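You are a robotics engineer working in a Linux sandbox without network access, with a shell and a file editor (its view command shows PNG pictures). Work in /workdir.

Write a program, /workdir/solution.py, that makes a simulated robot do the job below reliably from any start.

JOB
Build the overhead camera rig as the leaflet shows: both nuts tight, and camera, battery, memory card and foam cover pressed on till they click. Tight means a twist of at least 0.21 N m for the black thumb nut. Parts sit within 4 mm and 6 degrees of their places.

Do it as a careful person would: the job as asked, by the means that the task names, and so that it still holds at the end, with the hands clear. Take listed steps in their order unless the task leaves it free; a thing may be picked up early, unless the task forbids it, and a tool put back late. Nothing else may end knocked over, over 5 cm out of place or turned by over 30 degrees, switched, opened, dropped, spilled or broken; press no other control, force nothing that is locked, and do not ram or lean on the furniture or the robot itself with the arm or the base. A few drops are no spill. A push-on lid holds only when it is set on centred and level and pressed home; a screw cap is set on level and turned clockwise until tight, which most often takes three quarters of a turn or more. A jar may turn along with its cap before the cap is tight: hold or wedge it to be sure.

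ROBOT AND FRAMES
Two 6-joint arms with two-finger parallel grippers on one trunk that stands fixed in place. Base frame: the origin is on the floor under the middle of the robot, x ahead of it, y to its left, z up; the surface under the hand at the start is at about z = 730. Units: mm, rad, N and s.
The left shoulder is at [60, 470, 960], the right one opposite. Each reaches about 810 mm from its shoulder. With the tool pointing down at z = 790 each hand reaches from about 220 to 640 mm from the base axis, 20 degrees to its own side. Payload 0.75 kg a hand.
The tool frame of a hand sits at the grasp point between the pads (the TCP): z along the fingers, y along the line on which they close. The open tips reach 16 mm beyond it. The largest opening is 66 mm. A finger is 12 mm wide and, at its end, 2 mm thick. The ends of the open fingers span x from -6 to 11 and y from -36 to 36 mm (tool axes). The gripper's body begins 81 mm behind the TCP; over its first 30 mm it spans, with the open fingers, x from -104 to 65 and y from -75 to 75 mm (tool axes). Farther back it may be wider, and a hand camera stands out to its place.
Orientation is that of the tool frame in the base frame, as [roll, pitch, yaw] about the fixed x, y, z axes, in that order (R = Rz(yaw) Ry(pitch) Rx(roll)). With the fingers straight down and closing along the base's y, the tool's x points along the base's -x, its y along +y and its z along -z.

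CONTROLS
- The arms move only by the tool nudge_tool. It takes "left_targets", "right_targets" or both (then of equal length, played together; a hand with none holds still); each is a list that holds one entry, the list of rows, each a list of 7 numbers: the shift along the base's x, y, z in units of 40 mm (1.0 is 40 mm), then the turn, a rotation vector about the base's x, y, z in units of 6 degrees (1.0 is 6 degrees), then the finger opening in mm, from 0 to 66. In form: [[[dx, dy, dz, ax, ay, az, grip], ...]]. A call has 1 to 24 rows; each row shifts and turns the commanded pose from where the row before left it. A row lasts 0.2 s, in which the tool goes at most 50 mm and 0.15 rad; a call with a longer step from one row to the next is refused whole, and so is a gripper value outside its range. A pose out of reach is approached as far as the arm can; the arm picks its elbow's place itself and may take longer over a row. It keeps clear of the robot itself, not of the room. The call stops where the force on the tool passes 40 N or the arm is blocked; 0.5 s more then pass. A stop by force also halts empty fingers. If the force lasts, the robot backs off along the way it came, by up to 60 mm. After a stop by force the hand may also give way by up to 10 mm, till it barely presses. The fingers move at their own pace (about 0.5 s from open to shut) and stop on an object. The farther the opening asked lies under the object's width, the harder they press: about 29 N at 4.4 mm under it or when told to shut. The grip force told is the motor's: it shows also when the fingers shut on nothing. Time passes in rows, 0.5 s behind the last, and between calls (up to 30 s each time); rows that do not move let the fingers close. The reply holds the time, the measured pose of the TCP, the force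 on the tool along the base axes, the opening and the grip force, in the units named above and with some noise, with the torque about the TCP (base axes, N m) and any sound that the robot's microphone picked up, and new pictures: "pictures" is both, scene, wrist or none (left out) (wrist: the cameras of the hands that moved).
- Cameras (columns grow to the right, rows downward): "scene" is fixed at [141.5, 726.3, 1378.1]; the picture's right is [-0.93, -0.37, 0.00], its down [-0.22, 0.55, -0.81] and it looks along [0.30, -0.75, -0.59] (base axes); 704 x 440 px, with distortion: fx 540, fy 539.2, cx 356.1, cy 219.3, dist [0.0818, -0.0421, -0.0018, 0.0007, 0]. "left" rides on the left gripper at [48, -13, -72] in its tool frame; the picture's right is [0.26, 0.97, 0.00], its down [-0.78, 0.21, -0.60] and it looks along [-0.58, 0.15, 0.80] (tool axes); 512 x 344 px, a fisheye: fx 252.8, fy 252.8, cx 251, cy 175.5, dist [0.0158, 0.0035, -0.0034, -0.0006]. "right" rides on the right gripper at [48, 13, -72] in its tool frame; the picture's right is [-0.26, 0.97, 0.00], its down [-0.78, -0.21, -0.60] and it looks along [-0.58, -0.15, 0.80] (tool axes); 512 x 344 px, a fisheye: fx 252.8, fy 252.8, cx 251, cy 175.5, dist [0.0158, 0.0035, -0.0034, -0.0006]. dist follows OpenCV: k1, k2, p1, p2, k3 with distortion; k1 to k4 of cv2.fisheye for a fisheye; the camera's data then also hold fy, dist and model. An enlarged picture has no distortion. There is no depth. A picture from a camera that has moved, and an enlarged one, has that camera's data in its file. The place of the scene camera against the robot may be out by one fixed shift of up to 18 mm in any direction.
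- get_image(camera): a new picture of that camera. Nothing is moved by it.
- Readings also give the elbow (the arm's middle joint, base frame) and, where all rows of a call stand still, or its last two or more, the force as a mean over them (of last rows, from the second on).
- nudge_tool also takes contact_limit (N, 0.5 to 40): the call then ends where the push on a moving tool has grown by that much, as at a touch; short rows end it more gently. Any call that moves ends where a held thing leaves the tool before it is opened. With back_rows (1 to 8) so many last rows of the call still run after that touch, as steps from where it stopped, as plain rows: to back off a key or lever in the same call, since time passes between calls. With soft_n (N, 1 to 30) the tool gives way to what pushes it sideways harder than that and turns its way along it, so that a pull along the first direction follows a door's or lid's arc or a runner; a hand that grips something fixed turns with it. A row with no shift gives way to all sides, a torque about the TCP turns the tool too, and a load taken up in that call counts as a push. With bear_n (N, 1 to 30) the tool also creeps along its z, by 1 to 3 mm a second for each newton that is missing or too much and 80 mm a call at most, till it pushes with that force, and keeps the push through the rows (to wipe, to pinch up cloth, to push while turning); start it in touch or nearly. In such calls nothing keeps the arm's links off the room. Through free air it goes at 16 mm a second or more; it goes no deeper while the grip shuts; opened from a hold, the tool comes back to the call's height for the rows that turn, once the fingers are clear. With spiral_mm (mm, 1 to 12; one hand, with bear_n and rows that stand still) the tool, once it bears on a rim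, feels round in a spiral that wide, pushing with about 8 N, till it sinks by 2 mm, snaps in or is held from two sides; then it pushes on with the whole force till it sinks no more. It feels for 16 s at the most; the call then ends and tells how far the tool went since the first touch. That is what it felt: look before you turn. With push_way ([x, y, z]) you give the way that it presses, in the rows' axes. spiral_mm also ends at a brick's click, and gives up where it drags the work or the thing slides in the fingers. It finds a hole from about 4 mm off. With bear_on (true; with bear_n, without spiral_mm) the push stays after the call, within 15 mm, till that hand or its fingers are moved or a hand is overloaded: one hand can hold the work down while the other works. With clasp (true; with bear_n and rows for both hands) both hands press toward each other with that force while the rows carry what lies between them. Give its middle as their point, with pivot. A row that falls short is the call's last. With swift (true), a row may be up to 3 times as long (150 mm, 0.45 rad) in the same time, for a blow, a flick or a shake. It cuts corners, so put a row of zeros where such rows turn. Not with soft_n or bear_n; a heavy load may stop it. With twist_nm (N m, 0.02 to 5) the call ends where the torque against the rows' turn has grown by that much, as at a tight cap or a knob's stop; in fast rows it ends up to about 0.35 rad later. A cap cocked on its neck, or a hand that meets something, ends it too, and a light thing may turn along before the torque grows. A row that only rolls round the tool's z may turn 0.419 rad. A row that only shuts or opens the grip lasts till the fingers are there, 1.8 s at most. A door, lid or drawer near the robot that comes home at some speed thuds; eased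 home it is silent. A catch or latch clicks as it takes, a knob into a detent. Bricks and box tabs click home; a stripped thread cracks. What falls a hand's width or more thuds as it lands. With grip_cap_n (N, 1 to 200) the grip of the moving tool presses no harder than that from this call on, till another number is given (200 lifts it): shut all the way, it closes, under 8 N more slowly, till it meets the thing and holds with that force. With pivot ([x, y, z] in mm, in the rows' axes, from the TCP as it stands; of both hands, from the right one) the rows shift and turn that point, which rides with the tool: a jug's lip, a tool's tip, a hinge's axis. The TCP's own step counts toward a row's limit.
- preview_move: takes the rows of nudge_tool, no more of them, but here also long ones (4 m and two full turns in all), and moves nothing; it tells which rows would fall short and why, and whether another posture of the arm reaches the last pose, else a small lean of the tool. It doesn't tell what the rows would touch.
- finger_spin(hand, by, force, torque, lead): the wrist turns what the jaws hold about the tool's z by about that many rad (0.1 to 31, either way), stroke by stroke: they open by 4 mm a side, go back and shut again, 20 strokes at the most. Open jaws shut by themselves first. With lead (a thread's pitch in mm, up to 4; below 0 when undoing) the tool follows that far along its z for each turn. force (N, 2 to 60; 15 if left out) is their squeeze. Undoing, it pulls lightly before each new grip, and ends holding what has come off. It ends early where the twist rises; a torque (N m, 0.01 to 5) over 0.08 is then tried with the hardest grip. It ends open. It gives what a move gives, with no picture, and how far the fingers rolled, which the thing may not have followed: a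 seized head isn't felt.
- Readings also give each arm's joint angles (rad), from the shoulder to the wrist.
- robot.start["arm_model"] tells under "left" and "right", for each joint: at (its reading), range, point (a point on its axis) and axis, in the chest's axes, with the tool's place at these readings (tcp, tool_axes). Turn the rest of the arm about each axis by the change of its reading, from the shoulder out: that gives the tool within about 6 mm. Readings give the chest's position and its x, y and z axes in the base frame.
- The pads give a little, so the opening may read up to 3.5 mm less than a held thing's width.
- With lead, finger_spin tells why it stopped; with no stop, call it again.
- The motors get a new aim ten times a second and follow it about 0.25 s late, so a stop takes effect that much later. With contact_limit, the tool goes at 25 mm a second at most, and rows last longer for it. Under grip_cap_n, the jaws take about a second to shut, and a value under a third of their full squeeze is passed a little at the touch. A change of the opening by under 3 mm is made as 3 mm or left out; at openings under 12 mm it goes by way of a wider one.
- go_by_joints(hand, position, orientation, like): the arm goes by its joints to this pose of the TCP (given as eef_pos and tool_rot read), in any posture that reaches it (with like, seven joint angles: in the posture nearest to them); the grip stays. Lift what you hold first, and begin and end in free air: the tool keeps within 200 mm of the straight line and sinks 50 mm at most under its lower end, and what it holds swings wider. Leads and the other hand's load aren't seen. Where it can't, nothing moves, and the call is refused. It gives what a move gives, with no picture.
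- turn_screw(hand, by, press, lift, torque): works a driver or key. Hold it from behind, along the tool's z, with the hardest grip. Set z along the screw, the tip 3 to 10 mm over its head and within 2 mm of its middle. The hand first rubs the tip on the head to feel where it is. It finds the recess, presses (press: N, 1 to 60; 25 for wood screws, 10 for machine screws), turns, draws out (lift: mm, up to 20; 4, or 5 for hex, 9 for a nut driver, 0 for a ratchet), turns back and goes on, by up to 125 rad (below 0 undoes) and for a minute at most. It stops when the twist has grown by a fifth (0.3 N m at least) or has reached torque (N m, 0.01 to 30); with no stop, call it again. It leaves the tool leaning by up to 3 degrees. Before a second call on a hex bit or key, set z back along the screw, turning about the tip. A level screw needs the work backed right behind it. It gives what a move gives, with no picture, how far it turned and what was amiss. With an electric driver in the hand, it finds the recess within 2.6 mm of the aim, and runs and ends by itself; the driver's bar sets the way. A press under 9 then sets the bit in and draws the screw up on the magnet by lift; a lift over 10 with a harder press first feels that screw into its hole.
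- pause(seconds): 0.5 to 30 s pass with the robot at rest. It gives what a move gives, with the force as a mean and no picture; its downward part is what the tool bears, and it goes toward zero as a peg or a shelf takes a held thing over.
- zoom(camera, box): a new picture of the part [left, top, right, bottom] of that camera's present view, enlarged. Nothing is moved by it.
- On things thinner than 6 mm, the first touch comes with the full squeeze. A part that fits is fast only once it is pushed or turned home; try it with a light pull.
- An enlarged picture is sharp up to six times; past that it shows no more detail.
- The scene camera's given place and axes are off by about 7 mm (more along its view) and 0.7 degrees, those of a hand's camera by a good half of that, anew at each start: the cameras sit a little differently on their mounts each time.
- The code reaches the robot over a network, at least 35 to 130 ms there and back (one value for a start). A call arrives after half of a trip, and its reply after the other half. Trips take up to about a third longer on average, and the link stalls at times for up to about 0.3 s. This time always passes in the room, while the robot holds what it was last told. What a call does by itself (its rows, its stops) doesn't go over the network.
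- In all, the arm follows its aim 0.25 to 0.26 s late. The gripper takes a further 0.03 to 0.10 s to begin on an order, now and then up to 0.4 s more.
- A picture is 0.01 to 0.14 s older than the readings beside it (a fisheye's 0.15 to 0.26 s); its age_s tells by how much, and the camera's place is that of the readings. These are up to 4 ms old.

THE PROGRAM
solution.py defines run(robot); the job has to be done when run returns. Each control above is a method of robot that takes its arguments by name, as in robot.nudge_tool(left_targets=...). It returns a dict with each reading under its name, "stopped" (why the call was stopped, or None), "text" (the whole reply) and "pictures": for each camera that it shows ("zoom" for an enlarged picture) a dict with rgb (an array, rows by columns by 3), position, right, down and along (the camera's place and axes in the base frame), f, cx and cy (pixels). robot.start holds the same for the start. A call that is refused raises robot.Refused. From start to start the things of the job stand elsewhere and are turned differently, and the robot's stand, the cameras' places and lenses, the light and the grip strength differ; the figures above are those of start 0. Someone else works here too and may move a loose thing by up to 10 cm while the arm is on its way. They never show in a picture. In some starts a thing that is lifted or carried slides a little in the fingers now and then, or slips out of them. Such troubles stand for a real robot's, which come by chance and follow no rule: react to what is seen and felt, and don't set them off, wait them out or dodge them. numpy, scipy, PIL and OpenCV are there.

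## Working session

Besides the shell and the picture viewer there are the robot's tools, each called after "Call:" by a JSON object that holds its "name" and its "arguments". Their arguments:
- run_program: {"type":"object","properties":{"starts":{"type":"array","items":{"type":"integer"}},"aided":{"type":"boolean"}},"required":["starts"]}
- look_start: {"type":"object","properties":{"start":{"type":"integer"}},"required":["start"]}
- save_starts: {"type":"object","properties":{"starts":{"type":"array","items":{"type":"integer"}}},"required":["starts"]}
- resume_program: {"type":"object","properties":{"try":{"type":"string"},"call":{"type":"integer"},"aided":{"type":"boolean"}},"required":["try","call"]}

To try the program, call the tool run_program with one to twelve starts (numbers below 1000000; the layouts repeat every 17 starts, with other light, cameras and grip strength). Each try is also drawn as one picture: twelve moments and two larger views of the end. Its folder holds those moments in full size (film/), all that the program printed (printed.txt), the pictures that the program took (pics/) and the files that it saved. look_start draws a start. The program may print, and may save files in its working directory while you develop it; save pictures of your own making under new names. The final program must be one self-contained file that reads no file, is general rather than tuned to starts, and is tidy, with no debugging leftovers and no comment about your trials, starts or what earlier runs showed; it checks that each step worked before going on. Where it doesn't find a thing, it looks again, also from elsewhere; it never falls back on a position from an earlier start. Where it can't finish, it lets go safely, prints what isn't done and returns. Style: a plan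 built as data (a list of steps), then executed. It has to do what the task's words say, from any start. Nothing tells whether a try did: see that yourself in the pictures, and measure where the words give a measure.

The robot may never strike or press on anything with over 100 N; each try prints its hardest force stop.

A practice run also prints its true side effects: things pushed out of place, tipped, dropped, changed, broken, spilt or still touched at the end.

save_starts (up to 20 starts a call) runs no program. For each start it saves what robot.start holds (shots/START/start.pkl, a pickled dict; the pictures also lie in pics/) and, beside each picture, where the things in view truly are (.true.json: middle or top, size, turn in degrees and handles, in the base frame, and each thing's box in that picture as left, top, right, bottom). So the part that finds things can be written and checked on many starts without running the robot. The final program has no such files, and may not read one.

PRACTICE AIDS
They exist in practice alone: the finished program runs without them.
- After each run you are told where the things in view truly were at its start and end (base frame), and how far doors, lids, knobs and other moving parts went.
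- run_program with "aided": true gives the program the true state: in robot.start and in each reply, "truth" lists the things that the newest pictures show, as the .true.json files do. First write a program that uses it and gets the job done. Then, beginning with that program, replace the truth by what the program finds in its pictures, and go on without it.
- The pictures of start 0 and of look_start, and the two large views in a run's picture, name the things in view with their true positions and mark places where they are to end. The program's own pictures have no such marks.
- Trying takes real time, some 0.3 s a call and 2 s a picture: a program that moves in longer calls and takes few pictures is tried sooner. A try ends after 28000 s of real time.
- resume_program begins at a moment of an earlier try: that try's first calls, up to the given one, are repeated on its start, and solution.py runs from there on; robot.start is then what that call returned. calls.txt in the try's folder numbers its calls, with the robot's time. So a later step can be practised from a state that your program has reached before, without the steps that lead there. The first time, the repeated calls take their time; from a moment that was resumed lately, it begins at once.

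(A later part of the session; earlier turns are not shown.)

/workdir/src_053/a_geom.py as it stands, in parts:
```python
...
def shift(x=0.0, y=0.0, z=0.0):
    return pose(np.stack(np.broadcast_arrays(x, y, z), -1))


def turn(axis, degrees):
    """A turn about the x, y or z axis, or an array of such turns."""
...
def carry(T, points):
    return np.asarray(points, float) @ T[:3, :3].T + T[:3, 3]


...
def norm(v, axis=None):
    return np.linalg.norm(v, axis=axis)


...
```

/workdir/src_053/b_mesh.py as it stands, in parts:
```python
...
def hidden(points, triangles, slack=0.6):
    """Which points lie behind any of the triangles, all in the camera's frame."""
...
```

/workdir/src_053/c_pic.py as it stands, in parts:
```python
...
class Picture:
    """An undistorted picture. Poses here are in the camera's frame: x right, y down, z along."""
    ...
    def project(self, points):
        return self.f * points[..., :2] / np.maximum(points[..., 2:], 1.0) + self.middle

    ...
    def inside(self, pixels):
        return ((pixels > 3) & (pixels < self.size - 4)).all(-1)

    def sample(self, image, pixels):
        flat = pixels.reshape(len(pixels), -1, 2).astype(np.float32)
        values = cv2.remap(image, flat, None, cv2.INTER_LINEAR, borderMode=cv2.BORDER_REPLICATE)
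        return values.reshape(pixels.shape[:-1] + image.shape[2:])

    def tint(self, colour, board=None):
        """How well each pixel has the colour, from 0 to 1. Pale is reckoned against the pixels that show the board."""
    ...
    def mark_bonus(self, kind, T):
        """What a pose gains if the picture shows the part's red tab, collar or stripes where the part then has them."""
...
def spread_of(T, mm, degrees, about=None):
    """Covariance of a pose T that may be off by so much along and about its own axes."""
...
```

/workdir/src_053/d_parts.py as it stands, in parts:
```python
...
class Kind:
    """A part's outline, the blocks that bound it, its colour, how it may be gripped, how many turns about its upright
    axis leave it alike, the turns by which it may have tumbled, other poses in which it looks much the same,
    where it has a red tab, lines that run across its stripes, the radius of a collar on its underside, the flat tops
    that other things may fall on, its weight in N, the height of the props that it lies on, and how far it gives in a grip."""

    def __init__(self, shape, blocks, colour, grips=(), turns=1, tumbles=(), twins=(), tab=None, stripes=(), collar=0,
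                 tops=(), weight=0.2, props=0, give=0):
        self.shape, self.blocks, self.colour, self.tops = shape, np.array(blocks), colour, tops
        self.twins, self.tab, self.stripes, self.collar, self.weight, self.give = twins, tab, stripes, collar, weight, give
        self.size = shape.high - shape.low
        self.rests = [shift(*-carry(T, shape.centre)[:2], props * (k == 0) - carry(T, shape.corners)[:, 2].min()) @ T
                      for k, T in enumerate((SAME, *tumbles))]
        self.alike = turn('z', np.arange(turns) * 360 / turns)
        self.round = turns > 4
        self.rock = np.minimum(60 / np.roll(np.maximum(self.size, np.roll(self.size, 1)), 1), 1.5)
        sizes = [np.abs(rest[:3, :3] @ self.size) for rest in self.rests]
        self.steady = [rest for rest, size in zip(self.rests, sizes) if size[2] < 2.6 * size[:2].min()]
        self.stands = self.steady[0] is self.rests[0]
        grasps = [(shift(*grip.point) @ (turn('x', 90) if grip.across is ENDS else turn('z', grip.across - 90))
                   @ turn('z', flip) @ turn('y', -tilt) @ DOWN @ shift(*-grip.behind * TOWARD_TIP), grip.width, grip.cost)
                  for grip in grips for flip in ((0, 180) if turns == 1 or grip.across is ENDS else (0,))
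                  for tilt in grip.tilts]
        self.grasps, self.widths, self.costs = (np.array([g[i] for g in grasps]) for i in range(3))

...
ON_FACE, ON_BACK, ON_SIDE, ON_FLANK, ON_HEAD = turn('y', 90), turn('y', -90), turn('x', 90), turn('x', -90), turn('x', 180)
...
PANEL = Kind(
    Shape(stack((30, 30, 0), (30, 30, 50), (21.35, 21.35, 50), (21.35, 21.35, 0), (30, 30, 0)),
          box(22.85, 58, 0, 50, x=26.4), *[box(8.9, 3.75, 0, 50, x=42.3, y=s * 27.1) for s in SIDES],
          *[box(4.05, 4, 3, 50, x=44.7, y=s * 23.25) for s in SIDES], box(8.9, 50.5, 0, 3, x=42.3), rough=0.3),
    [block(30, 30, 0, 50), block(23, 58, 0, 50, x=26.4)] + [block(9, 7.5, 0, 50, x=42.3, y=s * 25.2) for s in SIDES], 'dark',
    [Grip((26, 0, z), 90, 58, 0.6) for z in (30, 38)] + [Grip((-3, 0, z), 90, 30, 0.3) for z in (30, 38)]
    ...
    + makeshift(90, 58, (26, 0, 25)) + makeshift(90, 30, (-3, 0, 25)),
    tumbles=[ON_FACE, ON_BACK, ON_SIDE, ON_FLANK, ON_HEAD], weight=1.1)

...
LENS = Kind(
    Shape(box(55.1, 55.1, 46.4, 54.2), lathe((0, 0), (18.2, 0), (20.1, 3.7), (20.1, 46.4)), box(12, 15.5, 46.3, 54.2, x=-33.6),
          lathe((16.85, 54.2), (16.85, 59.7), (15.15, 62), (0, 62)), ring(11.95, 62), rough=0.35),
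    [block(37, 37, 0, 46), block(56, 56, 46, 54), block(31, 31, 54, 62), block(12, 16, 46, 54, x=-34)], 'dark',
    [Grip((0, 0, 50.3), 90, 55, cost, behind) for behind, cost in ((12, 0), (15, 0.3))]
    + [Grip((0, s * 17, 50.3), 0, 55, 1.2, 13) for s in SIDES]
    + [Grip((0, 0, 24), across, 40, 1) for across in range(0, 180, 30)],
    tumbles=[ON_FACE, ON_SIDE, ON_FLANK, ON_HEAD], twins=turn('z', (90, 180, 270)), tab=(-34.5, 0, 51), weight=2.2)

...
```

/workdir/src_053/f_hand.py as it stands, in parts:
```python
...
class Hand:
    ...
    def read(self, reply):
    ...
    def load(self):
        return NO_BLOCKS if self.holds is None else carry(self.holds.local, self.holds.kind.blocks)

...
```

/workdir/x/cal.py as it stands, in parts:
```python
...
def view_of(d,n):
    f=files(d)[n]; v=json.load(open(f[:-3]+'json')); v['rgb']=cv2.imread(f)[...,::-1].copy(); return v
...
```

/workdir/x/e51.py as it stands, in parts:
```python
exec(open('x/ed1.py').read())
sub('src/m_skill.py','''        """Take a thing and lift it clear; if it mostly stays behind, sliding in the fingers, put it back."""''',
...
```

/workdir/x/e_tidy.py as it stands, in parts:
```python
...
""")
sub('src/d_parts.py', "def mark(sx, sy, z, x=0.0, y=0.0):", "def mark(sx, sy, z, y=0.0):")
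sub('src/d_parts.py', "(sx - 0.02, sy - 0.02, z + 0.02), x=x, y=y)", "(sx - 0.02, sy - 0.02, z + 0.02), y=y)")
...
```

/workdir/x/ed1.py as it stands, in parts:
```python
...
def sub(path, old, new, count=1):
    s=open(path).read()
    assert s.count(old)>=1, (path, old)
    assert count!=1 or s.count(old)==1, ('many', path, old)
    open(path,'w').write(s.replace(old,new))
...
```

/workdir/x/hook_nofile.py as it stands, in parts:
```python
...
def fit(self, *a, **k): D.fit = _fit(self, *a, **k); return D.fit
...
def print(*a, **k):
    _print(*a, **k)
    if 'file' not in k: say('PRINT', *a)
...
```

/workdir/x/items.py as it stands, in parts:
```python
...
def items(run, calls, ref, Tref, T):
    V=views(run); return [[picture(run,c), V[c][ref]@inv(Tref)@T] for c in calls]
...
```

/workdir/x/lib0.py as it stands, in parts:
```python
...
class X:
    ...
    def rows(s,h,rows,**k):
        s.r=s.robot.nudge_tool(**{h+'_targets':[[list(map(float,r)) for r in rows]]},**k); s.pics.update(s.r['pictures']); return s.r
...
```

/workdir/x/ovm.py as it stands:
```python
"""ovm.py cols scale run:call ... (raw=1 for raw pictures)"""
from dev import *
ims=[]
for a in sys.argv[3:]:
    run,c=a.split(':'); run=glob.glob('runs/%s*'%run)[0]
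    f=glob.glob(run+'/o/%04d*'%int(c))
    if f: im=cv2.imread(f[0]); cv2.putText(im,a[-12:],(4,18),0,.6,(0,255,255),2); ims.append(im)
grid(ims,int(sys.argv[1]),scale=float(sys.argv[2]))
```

View /workdir/v/a159.png

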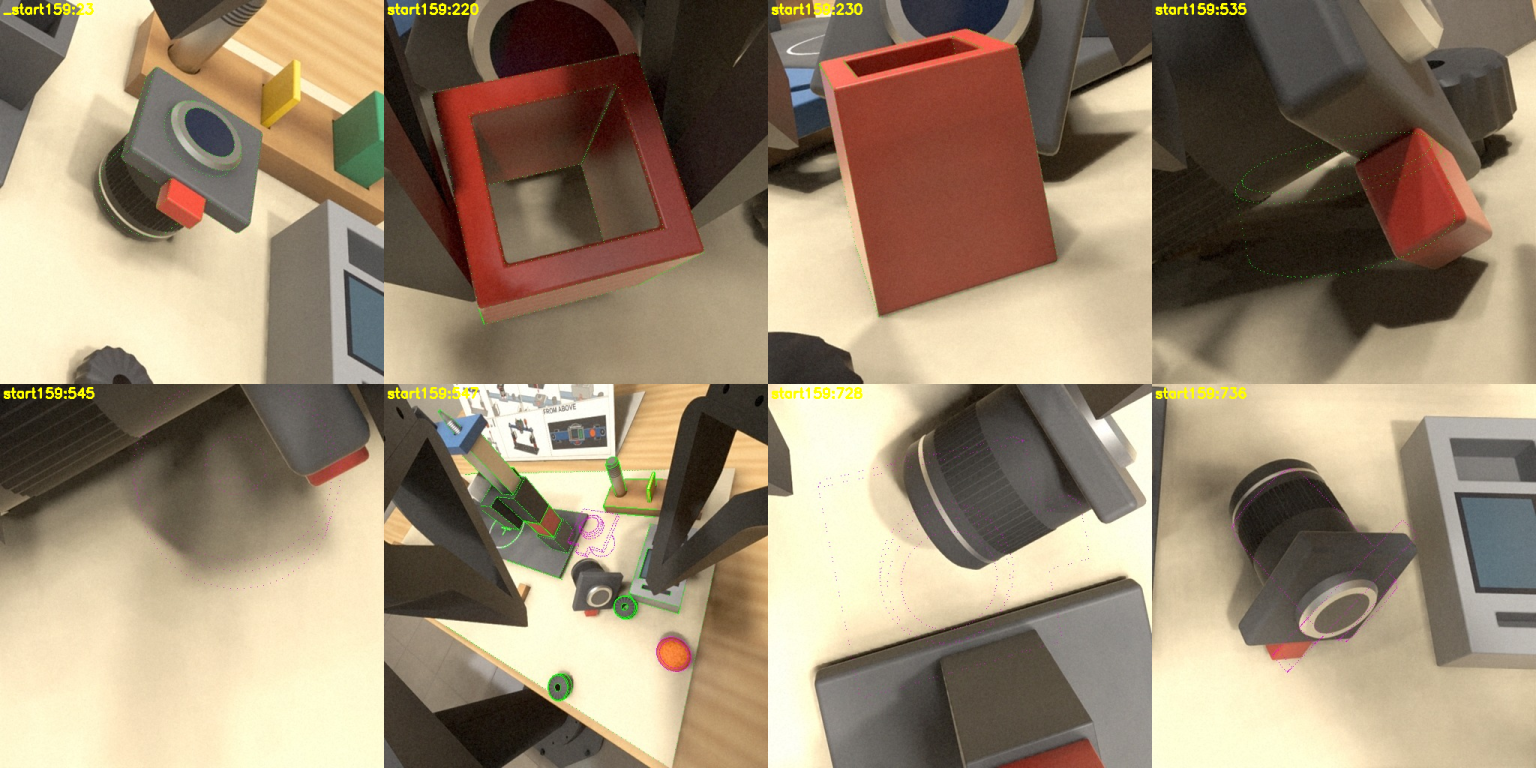

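View /workdir/v/a158.png

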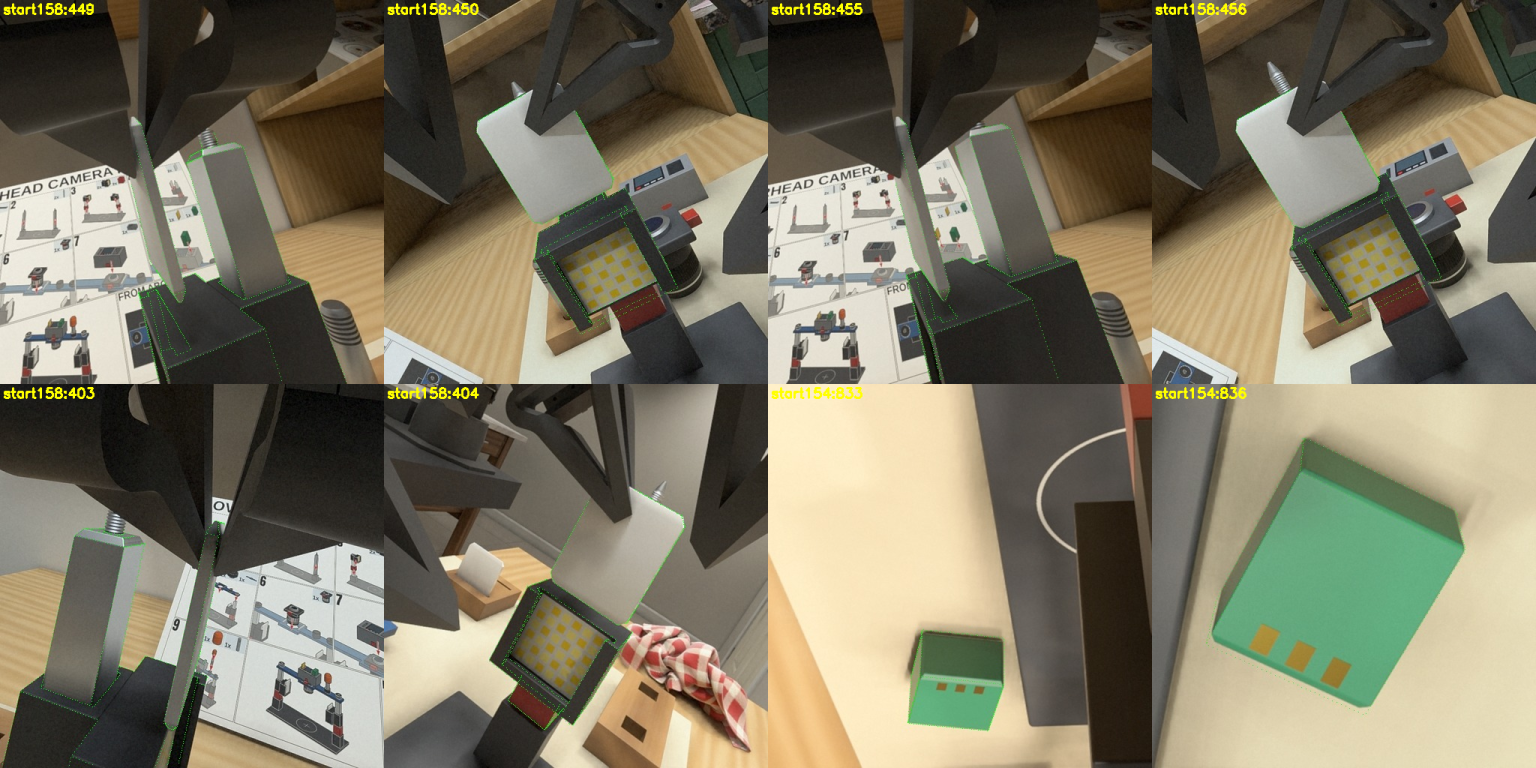

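```bash
cd /workdir; awk '$1>=356 && $1<=440' runs/053_start158/log.txt | grep -v "drive\|  go \|glide" | cut -c1-170 | head -50; sed -n '/def mark_bonus/,/def slide/p' src/c_pic.py; ./py x/ovm.py 4 0.75 053_start158:309 053_start158:324 053_start158:326 053_start158:327 053_start158:328 053_start158:330 053_start158:331 053_start158:335
```

```text
 356.7 #305    seen height 0.7 off [-0.4  1.   0.7  1.3  0.2 -0.1] left post 0.86 (0.3,0.3); light panel 0.62 (2.8,0.4)
 356.7 #305 STEP 7 right light panel cpu 40
 356.7 #305   pick light panel at [505.6 176.6 741.3]: left tilt -15 at [26.  0. 38.] w58 cost 0.9
 361.9 #307     look l light panel 0.76 (0.7,0.3)
 363.1 #309     look l light panel 0.77 (0.6,0.1)
 366.1 #311     shut 57.2 (w 58) force 33.1
 367.5 #313     hold l open 57.2 0.72 0.71 0.71 0.73 0.74 moved [-0.2  0.2 -0.3] [ 0.8 -0.1 -0.1]
 367.5 #313   set_down light panel at [505.2 175.4 763.3]: left tilt -15 at [26.2 -0.1 38.7] w58 cost 0.1
 376.6 #316     hold l open 57.2 0.68 0.69 0.69 0.69 0.71 moved [ 0.1 -0.   0. ] [-0.   0.1  0.1]
 381.7 #321     look l light panel 0.75 (1.5,0.1)
 381.7 #321   pick light panel at [377.6 134.2 741.7]: right tilt 38 at [-3.  0. 38.] w30 cost 0.9
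 391.0 #328 PRINT trouble: the light panel is not as it was
 398.1 #331     judge light panel wide 0.85/0.75 0.76/0.75 0.72/0.76L 0.61/0.75L [473. 192. 766.]
 398.1 #332     judge light panel close 0.72/0.74 0.70/0.76L 0.70/0.76L 0.57/0.75L [473. 192. 766.]
 398.1 #332   scan left missing []
 398.1 #332   pick light panel at [463.3 179.8 790.9]: left tilt -135 at [26.  0. 30.] w58 cost 2.6
 411.4 #334     look l light panel 0.71 (1.2,0.2)
 413.1 #337     look l light panel 0.71 (1.1,0.1)
 416.7 #339     shut 57.5 (w 58) force 33.1
 418.2 #341     hold l open 57.5 0.65 0.66 0.66 0.67 0.66 moved [ 0.1 -0.1  0.1] [ 0.6 -0.2  2.1]
 418.2 #341   hand_over light panel at [461.8 181.  815.2]: left tilt -135 at [25.8 -0.2 32.4] w58 cost 0.6 -> right tilt 30 at [-3.  0. 30.] w30 cost 2.5
 427.6 #344     hold l open 57.5 0.65 0.67 0.67 0.65 0.64 moved [-0.  -0.2 -0.1] [ 0.5  0.2 -1. ]
 432.0 #346     look r light panel 0.76 (1.7,0.3)
 432.9 #348     look r light panel 0.75 (0.4,0.1)
 436.2 #350     shut 29.2 (w 30) force 32.9
 439.2 #353     hold r open 29.2 0.80 0.80 0.80 0.79 0.80 moved [0.2 0.3 0. ] [ 0.1 -0.1 -0.4]
 439.2 #353   insert right tilt 30 at [-3.  -0.1 30.1] w30 cost 0.5
    def mark_bonus(self, kind, T):
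        """What a pose gains if the picture shows the part's red tab, collar or stripes where the part then has them."""
        if kind.tab is not None:
            tab = carry(T, [kind.tab])
            red = self.sample(self.tint('red'), self.project(tab))[0]
            covered = hidden(tab, np.concatenate([carry(T, kind.shape.triangles), self.screens]), 3.5)[0]
            return 0.2 * red - (0 if covered or not self.inside(self.project(tab))[0] else 0.1 * (1 - red))
        if kind.collar and unit(T[:3, 3]) @ T[:3, 2] > 0.3:
            rim = self.project((T @ turn('z', np.arange(0, 360, 9)) @ shift(kind.collar))[:, :3, 3])
            offset, clear = self.edges_near(rim, unit(rim - rim.mean(0)), 2)
            return 0.3 * (np.mean(clear * np.exp(-0.5 * (offset / 1.5) ** 2)) - 0.5)
        if not kind.stripes:
            return 0.0
        line = np.linspace(*min(carry(T, kind.stripes), key=norm), 30)
        red = self.sample(self.tone, self.project(line))[:, 0]
        return 0.2 * np.clip((np.abs(np.diff(red)).sum() - 2 * np.ptp(red) - 50) / 150, 0, 1)

    def cover(self, solids, grow=0):
        """The pixels that convex bodies, given by their corners, cover."""
        mask = np.zeros(self.size[::-1], np.uint8)
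        for corners in np.clip(self.project(solids[solids[..., 2].max(1) > 5]), -3e4, 3e4).round().astype(np.int32):
            cv2.fillConvexPoly(mask, cv2.convexHull(corners), 1)
        return cv2.dilate(mask, None, iterations=grow) > 0

    def outline(self, shape, T, most=500, screened=True):
        """Indices of the shape's edge points that show in the picture."""
        eye = inv(T)[:3, 3]
        facing = np.einsum('nij,nj->ni', shape.sides, unit(eye - shape.points))
        front = facing > 0
        edge = (front[:, 0] != front[:, 1]) | (shape.sharp & (facing.min(1) > 0.03))
        points = carry(T, shape.points)
        k = np.flatnonzero(edge & (points[:, 2] > 15) & self.inside(self.project(points)))
        if len(k) > 2 * most:
            k = k[np.linspace(0, len(k) - 1, 2 * most).astype(int)]
        k = k[~hidden(points[k], carry(T, shape.triangles))]
        if screened and len(self.screens):
            k = k[~hidden(points[k], self.screens, 1.5)]
        return k[np.linspace(0, len(k) - 1, min(most, len(k))).astype(int)]

    def shows(self, shape, T):
        """Whether enough of the shape's outline is in the picture and not behind the screens."""
        k = self.outline(shape, T, 100, screened=False)
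        return len(k) >= 25 and hidden(carry(T, shape.points[k]), self.screens, 1.5).mean() < 0.75

    def linearise(self, shape, T, k):
        """Pixels and normals of edge points, and how far they move across their edge as T moves."""
        P, along = carry(T, shape.points[k]), shape.tangent[k] @ T[:3, :3].T
        plane = np.cross(P, along)
        plane /= norm(plane[:, :2], 1)[:, None] + 1e-9
        pull = plane * (self.f / P[:, 2:])
        return self.project(P), plane[:, :2], np.c_[pull, np.cross(P - T[:3, 3], pull)]

    def profiles(self, pixels, normals, reach):
        """Across each edge, at whole pixels from -reach to reach: where an edge lies, and how clear it is."""
        steps = np.arange(-reach - 2, reach + 3)[None, :, None, None]
        aside = np.array([-2.0, 0, 2])[None, None, :, None]
        n = normals[:, None, None]
        light = self.sample(self.light, pixels[:, None, None] + steps * n + aside * n[..., ::-1] * (1, -1)).mean(2)
        tone = np.sqrt(255 * light ** (1 / GAMMA) + 12) * 16
        g = norm(light[:, 2:] - light[:, :-2], 2)
        left, mid, right = g[:, :-2], g[:, 1:-1], g[:, 2:]
        offset = np.arange(-reach, reach + 1) + np.clip(
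            (right - left) / (2 * np.maximum(2 * mid - left - right, 1e-9)), -0.5, 0.5)
        step = norm(tone[:, 3:-1] - tone[:, 1:-3], 2) / 2
        return offset, step * ((mid >= left) & (mid >= right))

    def edges_near(self, pixels, normals, reach):
        """For each point the offset of the likeliest edge within reach, and how clear it is (0 to 1)."""
        offset, step = self.profiles(pixels, normals, int(np.ceil(reach)))
        clear = clearness(step)
        best = np.argmax(clear * step ** 0.25 * np.exp(-(offset / reach) ** 2), 1)
        rows = np.arange(len(step))
        return offset[rows, best], clear[rows, best]

    def edge_maps(self):
        """At half size, for each direction: how near each pixel is to an edge of that direction."""
        if self.maps is None:
            small = cv2.resize(self.tone, None, fx=0.5, fy=0.5, interpolation=cv2.INTER_AREA)
            gx, gy = (cv2.Sobel(small, -1, *order, scale=1 / 8) for order in ((1, 0), (0, 1)))
            xx, xy, yy = (cv2.transform(p, np.ones((1, 3))) for p in (gx * gx, gx * gy, gy * gy))
            total = xx + yy
            self.maps = []
            for a in np.arange(DIRECTIONS) * np.pi / DIRECTIONS:
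                step = (round(np.sin(a)), round(np.cos(a)))
                ridge = (total >= np.roll(total, step, (0, 1))) & (total >= np.roll(total, (-step[0], -step[1]), (0, 1)))
                match = (xx - yy) * np.float32(np.cos(2 * a)) + xy * np.float32(2 * np.sin(2 * a))
                match /= total + 2 * FAINT_EDGE ** 2
                self.maps.append(cv2.GaussianBlur(cv2.dilate(np.maximum(match, 0) ** 2 * ridge, None), (0, 0), 0.8))
        return self.maps

    def slide(self, shape, T, reach, count=3):
```

View /workdir/v/m1.png

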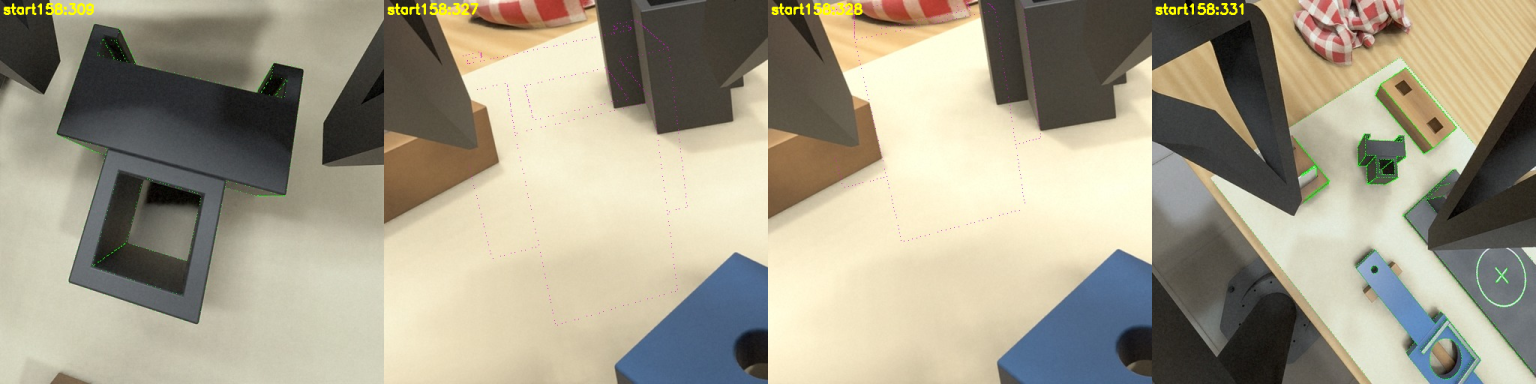

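```bash
cd /workdir && cat x/cal.py | head -40; cat x/t_ptw.py; sed -n '/def tint/,/def mark_bonus/p' src/c_pic.py; grep -l "light panel at .* 79[0-9]\.[0-9]\]" runs/04[4-9]_*/log.txt runs/053*/log.txt; grep -h "pick light panel at .* 79[0-9]\.[0-9]\]" runs/04[4-9]_*/log.txt runs/053*/log.txt | cut -c1-100; sed -n 1,40p x/t_sv.py
```

```text
"""replay of the survey's wide pictures of a run; zooms are cut from the wide picture unless a logged one covers the box"""
exec(open('x/st.py').read())
import functools
@functools.cache
def files(d): return dict(zip([int(l.split()[0]) for l in open(d+'/calls.txt') if l.split()[-1]=='zoom'],sorted(glob.glob(d+'/pics/*_zoom.png'),key=lambda f:int(f.split('/')[-1].split('_')[0]))))
def view_of(d,n):
    f=files(d)[n]; v=json.load(open(f[:-3]+'json')); v['rgb']=cv2.imread(f)[...,::-1].copy(); return v
class Replay:
    Refused=KeyError
    def __init__(s,d,cls):
        s.d=d; s.w=state(d,0,cls); s.w.robot=s; s.R=pickle.load(open(d+'/rows.pkl','rb'))
    def zoom(s,camera,box):
        h=getattr(s.w,camera); f,m,_=h.optics; b=np.array(box,float)
        if b[2]-b[0]>=339 or s.n<5: return {'pictures':{'zoom':view_of(s.d,s.n)}}
        c=np.array([[b[0],b[1]],[b[2],b[3]],[b[0],b[3]],[b[2],b[1]]])-m; r=norm(c,1)[:,None]; xy=np.tan(r/f)*c/r
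        best=view_of(s.d,s.n)
        for n in s.more:
            v=view_of(s.d,n); p=xy*v['f']+(v['cx'],v['cy'])
            if norm((p.min(0)+p.max(0))/2-256)<70 and np.ptp(p,axis=0).max()<680: best=v
        return {'pictures':{'zoom':best}}
    def wides(s,last=999):
        """yields (call, hand) standing at each first picture after a move"""
        fresh=False; rows=[r for r in s.R if r[1] not in('lag',)]
        for i,r in enumerate(rows):
            if r[0]>last: return
            if r[1]!='view': s.w.take(dict(r[3],text='')); fresh=True; continue
            if not fresh: continue
            fresh=False; s.n=r[0]; h=getattr(s.w,r[2]); s.more=[]
            for q in rows[i+1:]:
                if q[1]!='view': break
                s.more.append(q[0])
            if s.n<5: s.w.check_mount(h)
            else: yield s.n,h
DIRS=sorted(glob.glob('runs/044_start*'))
exec(open('x/cal.py').read().split('class Replay')[0])
import os,re
tw=shift(z=50)@ON_HEAD; out=[]
for run in sorted(glob.glob('runs/046_*')):
    L=open(run+'/log.txt').read().splitlines(); rows=pickle.load(open(run+'/rows.pkl','rb')); V={r[0]:r[3] for r in rows if r[1]=='view'}
    for i,l in enumerate(L):
        if 'pick light panel' in l:
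            m=[x for x in L[i:i+8] if ' look ' in x][:1]
            for x in m:
                c=int(x.split('#')[1].split()[0]); pic=Picture(view_of(run,c))
                T=min([T for n,T in V[c].items() if 'light panel' in n],key=lambda T:norm(pic.project(carry(T,PANEL.shape.centre))-256))
                a=pic.fit(PANEL.shape,T,2*spread_of(T,1.5,1.5,carry(T,PANEL.shape.centre))); b=pic.fit(PANEL.shape,a.T@tw,2*spread_of(a.T@tw,1.5,1.5,carry(T,PANEL.shape.centre)))
                out.append('%.2f:%+.2f'%(a.score,b.score-a.score))
print(' '.join(out))
    def tint(self, colour, board=None):
        """How well each pixel has the colour, from 0 to 1. Pale is reckoned against the pixels that show the board."""
        hsv = cv2.cvtColor(cv2.GaussianBlur(self.rgb, (0, 0), 1), cv2.COLOR_RGB2HSV_FULL).astype(np.float32)
        hsv[..., 0] = (hsv[..., 0] + 40) % 256 - 40
        hsv[..., 2] *= 100 / np.percentile(hsv[::4, ::4, 2], 93)
        if colour == 'pale':
            hsv[..., 1] -= np.median(np.r_[hsv[board, 1], 55])
        low, high = np.float32(COLOURS[colour]).T
        return np.clip(0.5 + np.minimum(hsv - low, high - hsv) / np.float32((4, 30, 20)), 0, 1).min(2)

    def stands_out(self, ground):
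        """How clearly each pixel of a ground differs from most of that ground, from 0 to 1."""
        return np.clip(norm(self.tone[ground] - np.median(self.tone[ground], 0), 1) / 25 - 1.2, 0, 1)

    def mark_bonus(self, kind, T):
runs/049_start142/log.txt
runs/049_start144/log.txt
runs/053_start158/log.txt
 398.1 #332   pick light panel at [463.3 179.8 790.9]: left tilt -135 at [26.  0. 30.] w58 cost 2.6
"""replay the survey of runs with the present code, and compare with what the run believed"""
exec(open('x/cal.py').read())
for a in sys.argv[1:]:
    d='runs/'+a; ref=state(d,1); last=pickle.Unpickler
    end=int(next(l for l in open(d+'/log.txt') if 'STEP 1 ' in l).split()[1][1:])
    L=open(d+'/log.txt').read().splitlines()
    scans=[int(l.split()[1][1:]) for l in L if ' scan ' in l]
    r=Replay(d,Fitter); w=r.w
    for h in w.hands: h.bearings=0
    for n,h in r.wides(end):
        w.overview=lambda hand,*a,w=w: w.snap(hand)
        if all(x.bearings>=2 for x in w.hands) : w.scan(h)
        else: w.take_bearings(h)
    out=[]
    for t,u in zip(w.things,ref.things):
        e=norm(t.centre-u.centre); tl=np.degrees(np.arccos(np.clip(t.T[:3,2]@u.T[:3,2],-1,1)))
        if not t.known or e>3 or tl>6 or t.kind is FOAM or (t.kind in (CAMERA,LENS) and t.T[:3,0]@u.T[:3,0]<0.9): out.append('%s known %s %s lean %.0f (was %s lean %.0f)'%(t.name,t.known,t.centre.round(),lean_of(t.T),u.centre.round(),lean_of(u.T)))
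    print(a,out,flush=True)
```

```bash
cd /workdir && cat > x/t_bar.py <<'EOF'
exec(open('x/cal.py').read().split('class Replay')[0])
tw=shift(z=50)@ON_HEAD; out=[]
BAR=np.array([(44,y,1.5) for y in (-14,-7,0,7,14)],float)
def bright(pic,T):
    px=pic.project(carry(T,BAR)); ins=pic.inside(px)
    return float(((1-pic.sample(pic.tint('dark'),px))*ins).mean())
ims=[]
for run in sorted(glob.glob('runs/053_*')+glob.glob('runs/049_start14[24]')):
    L=open(run+'/log.txt').read().splitlines(); rows=pickle.load(open(run+'/rows.pkl','rb')); V={r[0]:r[3] for r in rows if r[1]=='view'}
    o=[]
    for i,l in enumerate(L):
        if 'pick light panel' in l:
            for x in [x for x in L[i:i+8] if ' look ' in x][:1]:
                c=int(x.split('#')[1].split()[0]); pic=Picture(view_of(run,c))
                T=min([T for n,T in V[c].items() if 'light panel' in n],key=lambda T:norm(pic.project(carry(T,PANEL.shape.centre))-256))
                a=pic.fit(PANEL.shape,T,2*spread_of(T,1.5,1.5,carry(T,PANEL.shape.centre)))
                o.append('#%d %.2f/%.2f'%(c,bright(pic,a.T),bright(pic,a.T@tw)))
    print(run[5:],' '.join(o),flush=True)
EOF
./py x/t_bar.py; grep -h "pick light panel" runs/049_start14[24]/log.txt | cut -c1-100; ./py x/ovm.py 4 0.75 053_start158:332 053_start158:334 053_start158:337 053_start158:346
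```

```text
049_start142 #275 1.00/0.00 #292 0.00/1.00 #310 0.00/0.60 #351 0.00/0.00
049_start144 #256 0.00/0.91 #277 1.00/0.00 #320 0.00/0.60
053_start153 #228 0.97/0.21 #266 0.46/0.92 #286 0.03/0.77
053_start154 #272 0.28/1.00 #313 0.00/1.00 #329 0.55/0.47
053_start155 #242 0.00/1.00 #260 0.00/0.00 #301 0.00/0.13
053_start156 #264 0.09/0.80 #302 0.00/0.75 #327 0.00/0.79 #343 0.16/0.62
053_start157 #274 0.00/1.00 #291 0.00/0.46 #331 0.23/0.74
053_start158 #252 0.45/1.00 #261 0.37/1.00 #307 0.00/0.17 #334 0.25/0.00
053_start159 #276 1.00/0.00 #316 0.00/1.00 #337 0.08/0.79
053_start160 #208 0.00/1.00 #270 0.00/1.00 #287 0.04/0.61
053_start161 #445 0.00/1.00 #466 0.00/0.59 #504 0.00/0.94 #520 0.00/0.19 #537 0.00/0.82
053_start162 #265 0.00/1.00 #327 0.00/0.93 #355 0.00/0.19 #372 0.00/0.90
053_start163 #257 0.00/1.00 #277 0.00/0.25 #318 0.00/0.71
053_start164 #233 0.64/0.85 #251 0.73/0.00 #266 0.00/0.00 #282 0.00/0.00 #321 0.00/0.81
 321.3 #272   pick light panel at [428.3 416.  732.1]: left tilt 45 at [-3.  0. 38.] w30 cost 0.6
 352.4 #290   pick light panel at [523.3 208.1 741.2]: left tilt -15 at [-3.  0. 38.] w30 cost 1.2
 386.4 #307   pick light panel at [408.9 183.9 741.6]: left tilt 38 at [-3.  0. 38.] w30 cost 0.4
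 435.1 #349   pick light panel at [420.3 344.6 770.4]: left tilt 90 at [31.3 10.  25. ] w50 cost 4.1
 291.7 #254   pick light panel at [565.1 308.8 742.1]: left tilt -8 at [-3.  0. 38.] w30 cost 0.6
 325.6 #274   pick light panel at [517.2 313.9 742.5]: left tilt 45 at [-3.  0. 38.] w30 cost 0.5
 367.3 #312   pick light panel at [563.6 218.9 741.9]: left tilt 8 at [26.  0. 38.] w58 cost 1.6
 375.9 #318   pick light panel at [508.9 205.7 741.8]: left tilt 15 at [26.  0. 38.] w58 cost 0.8
```

View /workdir/v/m1.png

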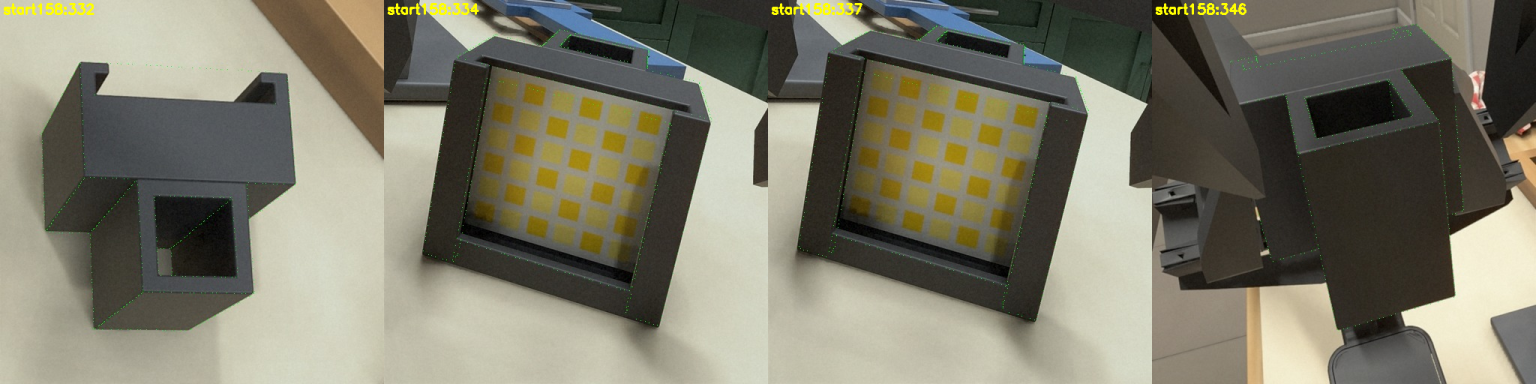

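```bash
cd /workdir && cat > x/e54.py <<'EOF'
exec(open('x/ed1.py').read())
sub('src/c_pic.py','''        """What a pose gains if the picture shows the part's red tab, collar or stripes where the part then has them."""
''','''        """What a pose gains if the picture shows the part's red tab, sill, collar or stripes where the part then has them."""
        if kind.sill:
            sill = carry(T, kind.sill)
            covered = hidden(sill, np.concatenate([carry(T, kind.shape.triangles), self.screens]), 6)
            missing = 1 - self.sample(self.tint(kind.colour), self.project(sill))
            return -0.3 * np.mean(missing * (self.inside(self.project(sill)) & ~covered))
''')
sub('src/d_parts.py','''    where it has a red tab, lines that run across its stripes, the radius of a collar on its underside, the flat tops
    that other things may fall on, its weight in N, the height of the props that it lies on, and how far it gives in a grip."""''',
'''    where it has a red tab, points on a sill at its foot, lines that run across its stripes, the radius of a collar on
    its underside, the flat tops that other things may fall on, its weight in N, the height of the props that it lies on,
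    and how far it gives in a grip."""''')
sub('src/d_parts.py','''tab=None, stripes=(), collar=0,
                 tops=(), weight=0.2, props=0, give=0):
        self.shape, self.blocks, self.colour, self.tops = shape, np.array(blocks), colour, tops
''','''tab=None, sill=(), stripes=(),
                 collar=0, tops=(), weight=0.2, props=0, give=0):
        self.shape, self.blocks, self.colour, self.tops, self.sill = shape, np.array(blocks), colour, tops, sill
''')
sub('src/d_parts.py','''sizes = [np.abs(rest[:3, :3] @ self.size) for''','''sizes = [np.abs(rest[:3, :3]) @ self.size for''')
sub('src/d_parts.py','''    tumbles=[ON_FACE, ON_BACK, ON_SIDE, ON_FLANK, ON_HEAD], weight=1.1)''',
'''    tumbles=[ON_FACE, ON_BACK, ON_SIDE, ON_FLANK, ON_HEAD], twins=[shift(z=50) @ ON_HEAD],
    sill=[(44.5, y, 1.5) for y in (-14, -7, 0, 7, 14)], weight=1.1)''')
sub('src/d_parts.py','''    tumbles=[ON_FACE, ON_SIDE, ON_FLANK, ON_HEAD], twins=turn('z', (90, 180, 270)), tab=(-34.5, 0, 51), weight=2.2)''',
'''    tumbles=[*turn('y', (80, -65)), *turn('x', (80, -80)), ON_HEAD], twins=turn('z', (90, 180, 270)),
    tab=(-34.5, 0, 51), weight=2.2)''')
EOF
python3 x/e54.py && ./py build.py && cat > x/t_bar.py <<'EOF'
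exec(open('x/cal.py').read().split('class Replay')[0])
tw=shift(z=50)@ON_HEAD
print(len(LENS.steady),len(LENS.rests))
for run in sorted(glob.glob('runs/053_*')+glob.glob('runs/049_start14[24]')):
    L=open(run+'/log.txt').read().splitlines(); rows=pickle.load(open(run+'/rows.pkl','rb')); V={r[0]:r[3] for r in rows if r[1]=='view'}
    o=[]
    for i,l in enumerate(L):
        if 'pick light panel' in l:
            for x in [x for x in L[i:i+8] if ' look ' in x][:1]:
                c=int(x.split('#')[1].split()[0]); pic=Picture(view_of(run,c))
                T=min([T for n,T in V[c].items() if 'light panel' in n],key=lambda T:norm(pic.project(carry(T,PANEL.shape.centre))-256))
                S=2*spread_of(T,2.5,1.5,carry(T,PANEL.shape.centre))
                a=pic.fit(PANEL.shape,T,S); b=pic.fit(PANEL.shape,T@tw,2*spread_of(T@tw,2.5,1.5,carry(T,PANEL.shape.centre)))
                o.append('#%d %.2f%+.2f/%.2f%+.2f%s'%(c,a.score,pic.mark_bonus(PANEL,a.T),b.score,pic.mark_bonus(PANEL,b.T),'!!'*int(b.score+pic.mark_bonus(PANEL,b.T)>a.score+pic.mark_bonus(PANEL,a.T)+0.03)))
    print(run[5:],' '.join(o),flush=True)
EOF
./py x/t_bar.py
```

```text
6 6
049_start142 #275 0.91-0.00/0.87-0.00 #292 0.67-0.00/0.76-0.30 #310 0.87-0.00/0.81-0.18 #351 0.92-0.00/0.93-0.00
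049_start144 #256 0.70-0.00/0.79-0.30 #277 0.88-0.00/0.83-0.00 #320 0.72-0.01/0.72-0.22
053_start153 #228 0.91-0.00/0.85-0.07 #266 0.78-0.00/0.74-0.30 #286 0.85-0.00/0.80-0.25
053_start154 #272 0.91-0.00/0.87-0.30 #313 0.77-0.00/0.76-0.30 #329 0.86-0.00/0.83-0.00
053_start155 #242 0.71-0.00/0.75-0.30 #260 0.88-0.00/0.87-0.00 #301 0.82-0.00/0.70-0.08
053_start156 #264 0.87-0.00/0.83-0.24 #302 0.75-0.00/0.73-0.12 #327 0.71-0.00/0.75-0.23 #343 0.87-0.00/0.82-0.19
053_start157 #274 0.68-0.00/0.79-0.30 #291 0.86-0.00/0.81-0.00 #331 0.72-0.15/0.69-0.23
053_start158 #252 0.90-0.00/0.87-0.30 #261 0.89-0.00/0.85-0.30 #307 0.77-0.00/0.81-0.06 #334 0.74-0.08/0.79-0.00!!
053_start159 #276 0.92-0.00/0.88-0.00 #316 0.75-0.00/0.80-0.30 #337 0.87-0.00/0.83-0.16
053_start160 #208 0.91-0.00/0.87-0.30 #270 0.69-0.00/0.81-0.30 #287 0.91-0.00/0.87-0.18
053_start161 #445 0.70-0.00/0.80-0.30 #466 0.85-0.00/0.81-0.00 #504 0.70-0.00/0.71-0.28 #520 0.86-0.00/0.82-0.00 #537 0.87-0.00/0.83-0.00
053_start162 #265 0.83-0.00/0.77-0.30 #327 0.76-0.00/0.72-0.18 #355 0.81-0.00/0.79-0.00 #372 0.91-0.00/0.89-0.00
053_start163 #257 0.71-0.00/0.78-0.30 #277 0.83-0.00/0.81-0.00 #318 0.72-0.00/0.73-0.21
053_start164 #233 0.71-0.10/0.77-0.19 #251 0.91-0.00/0.87-0.00 #266 0.91-0.00/0.91-0.00 #282 0.86-0.00/0.91-0.00!! #321 0.75-0.00/0.74-0.24
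```

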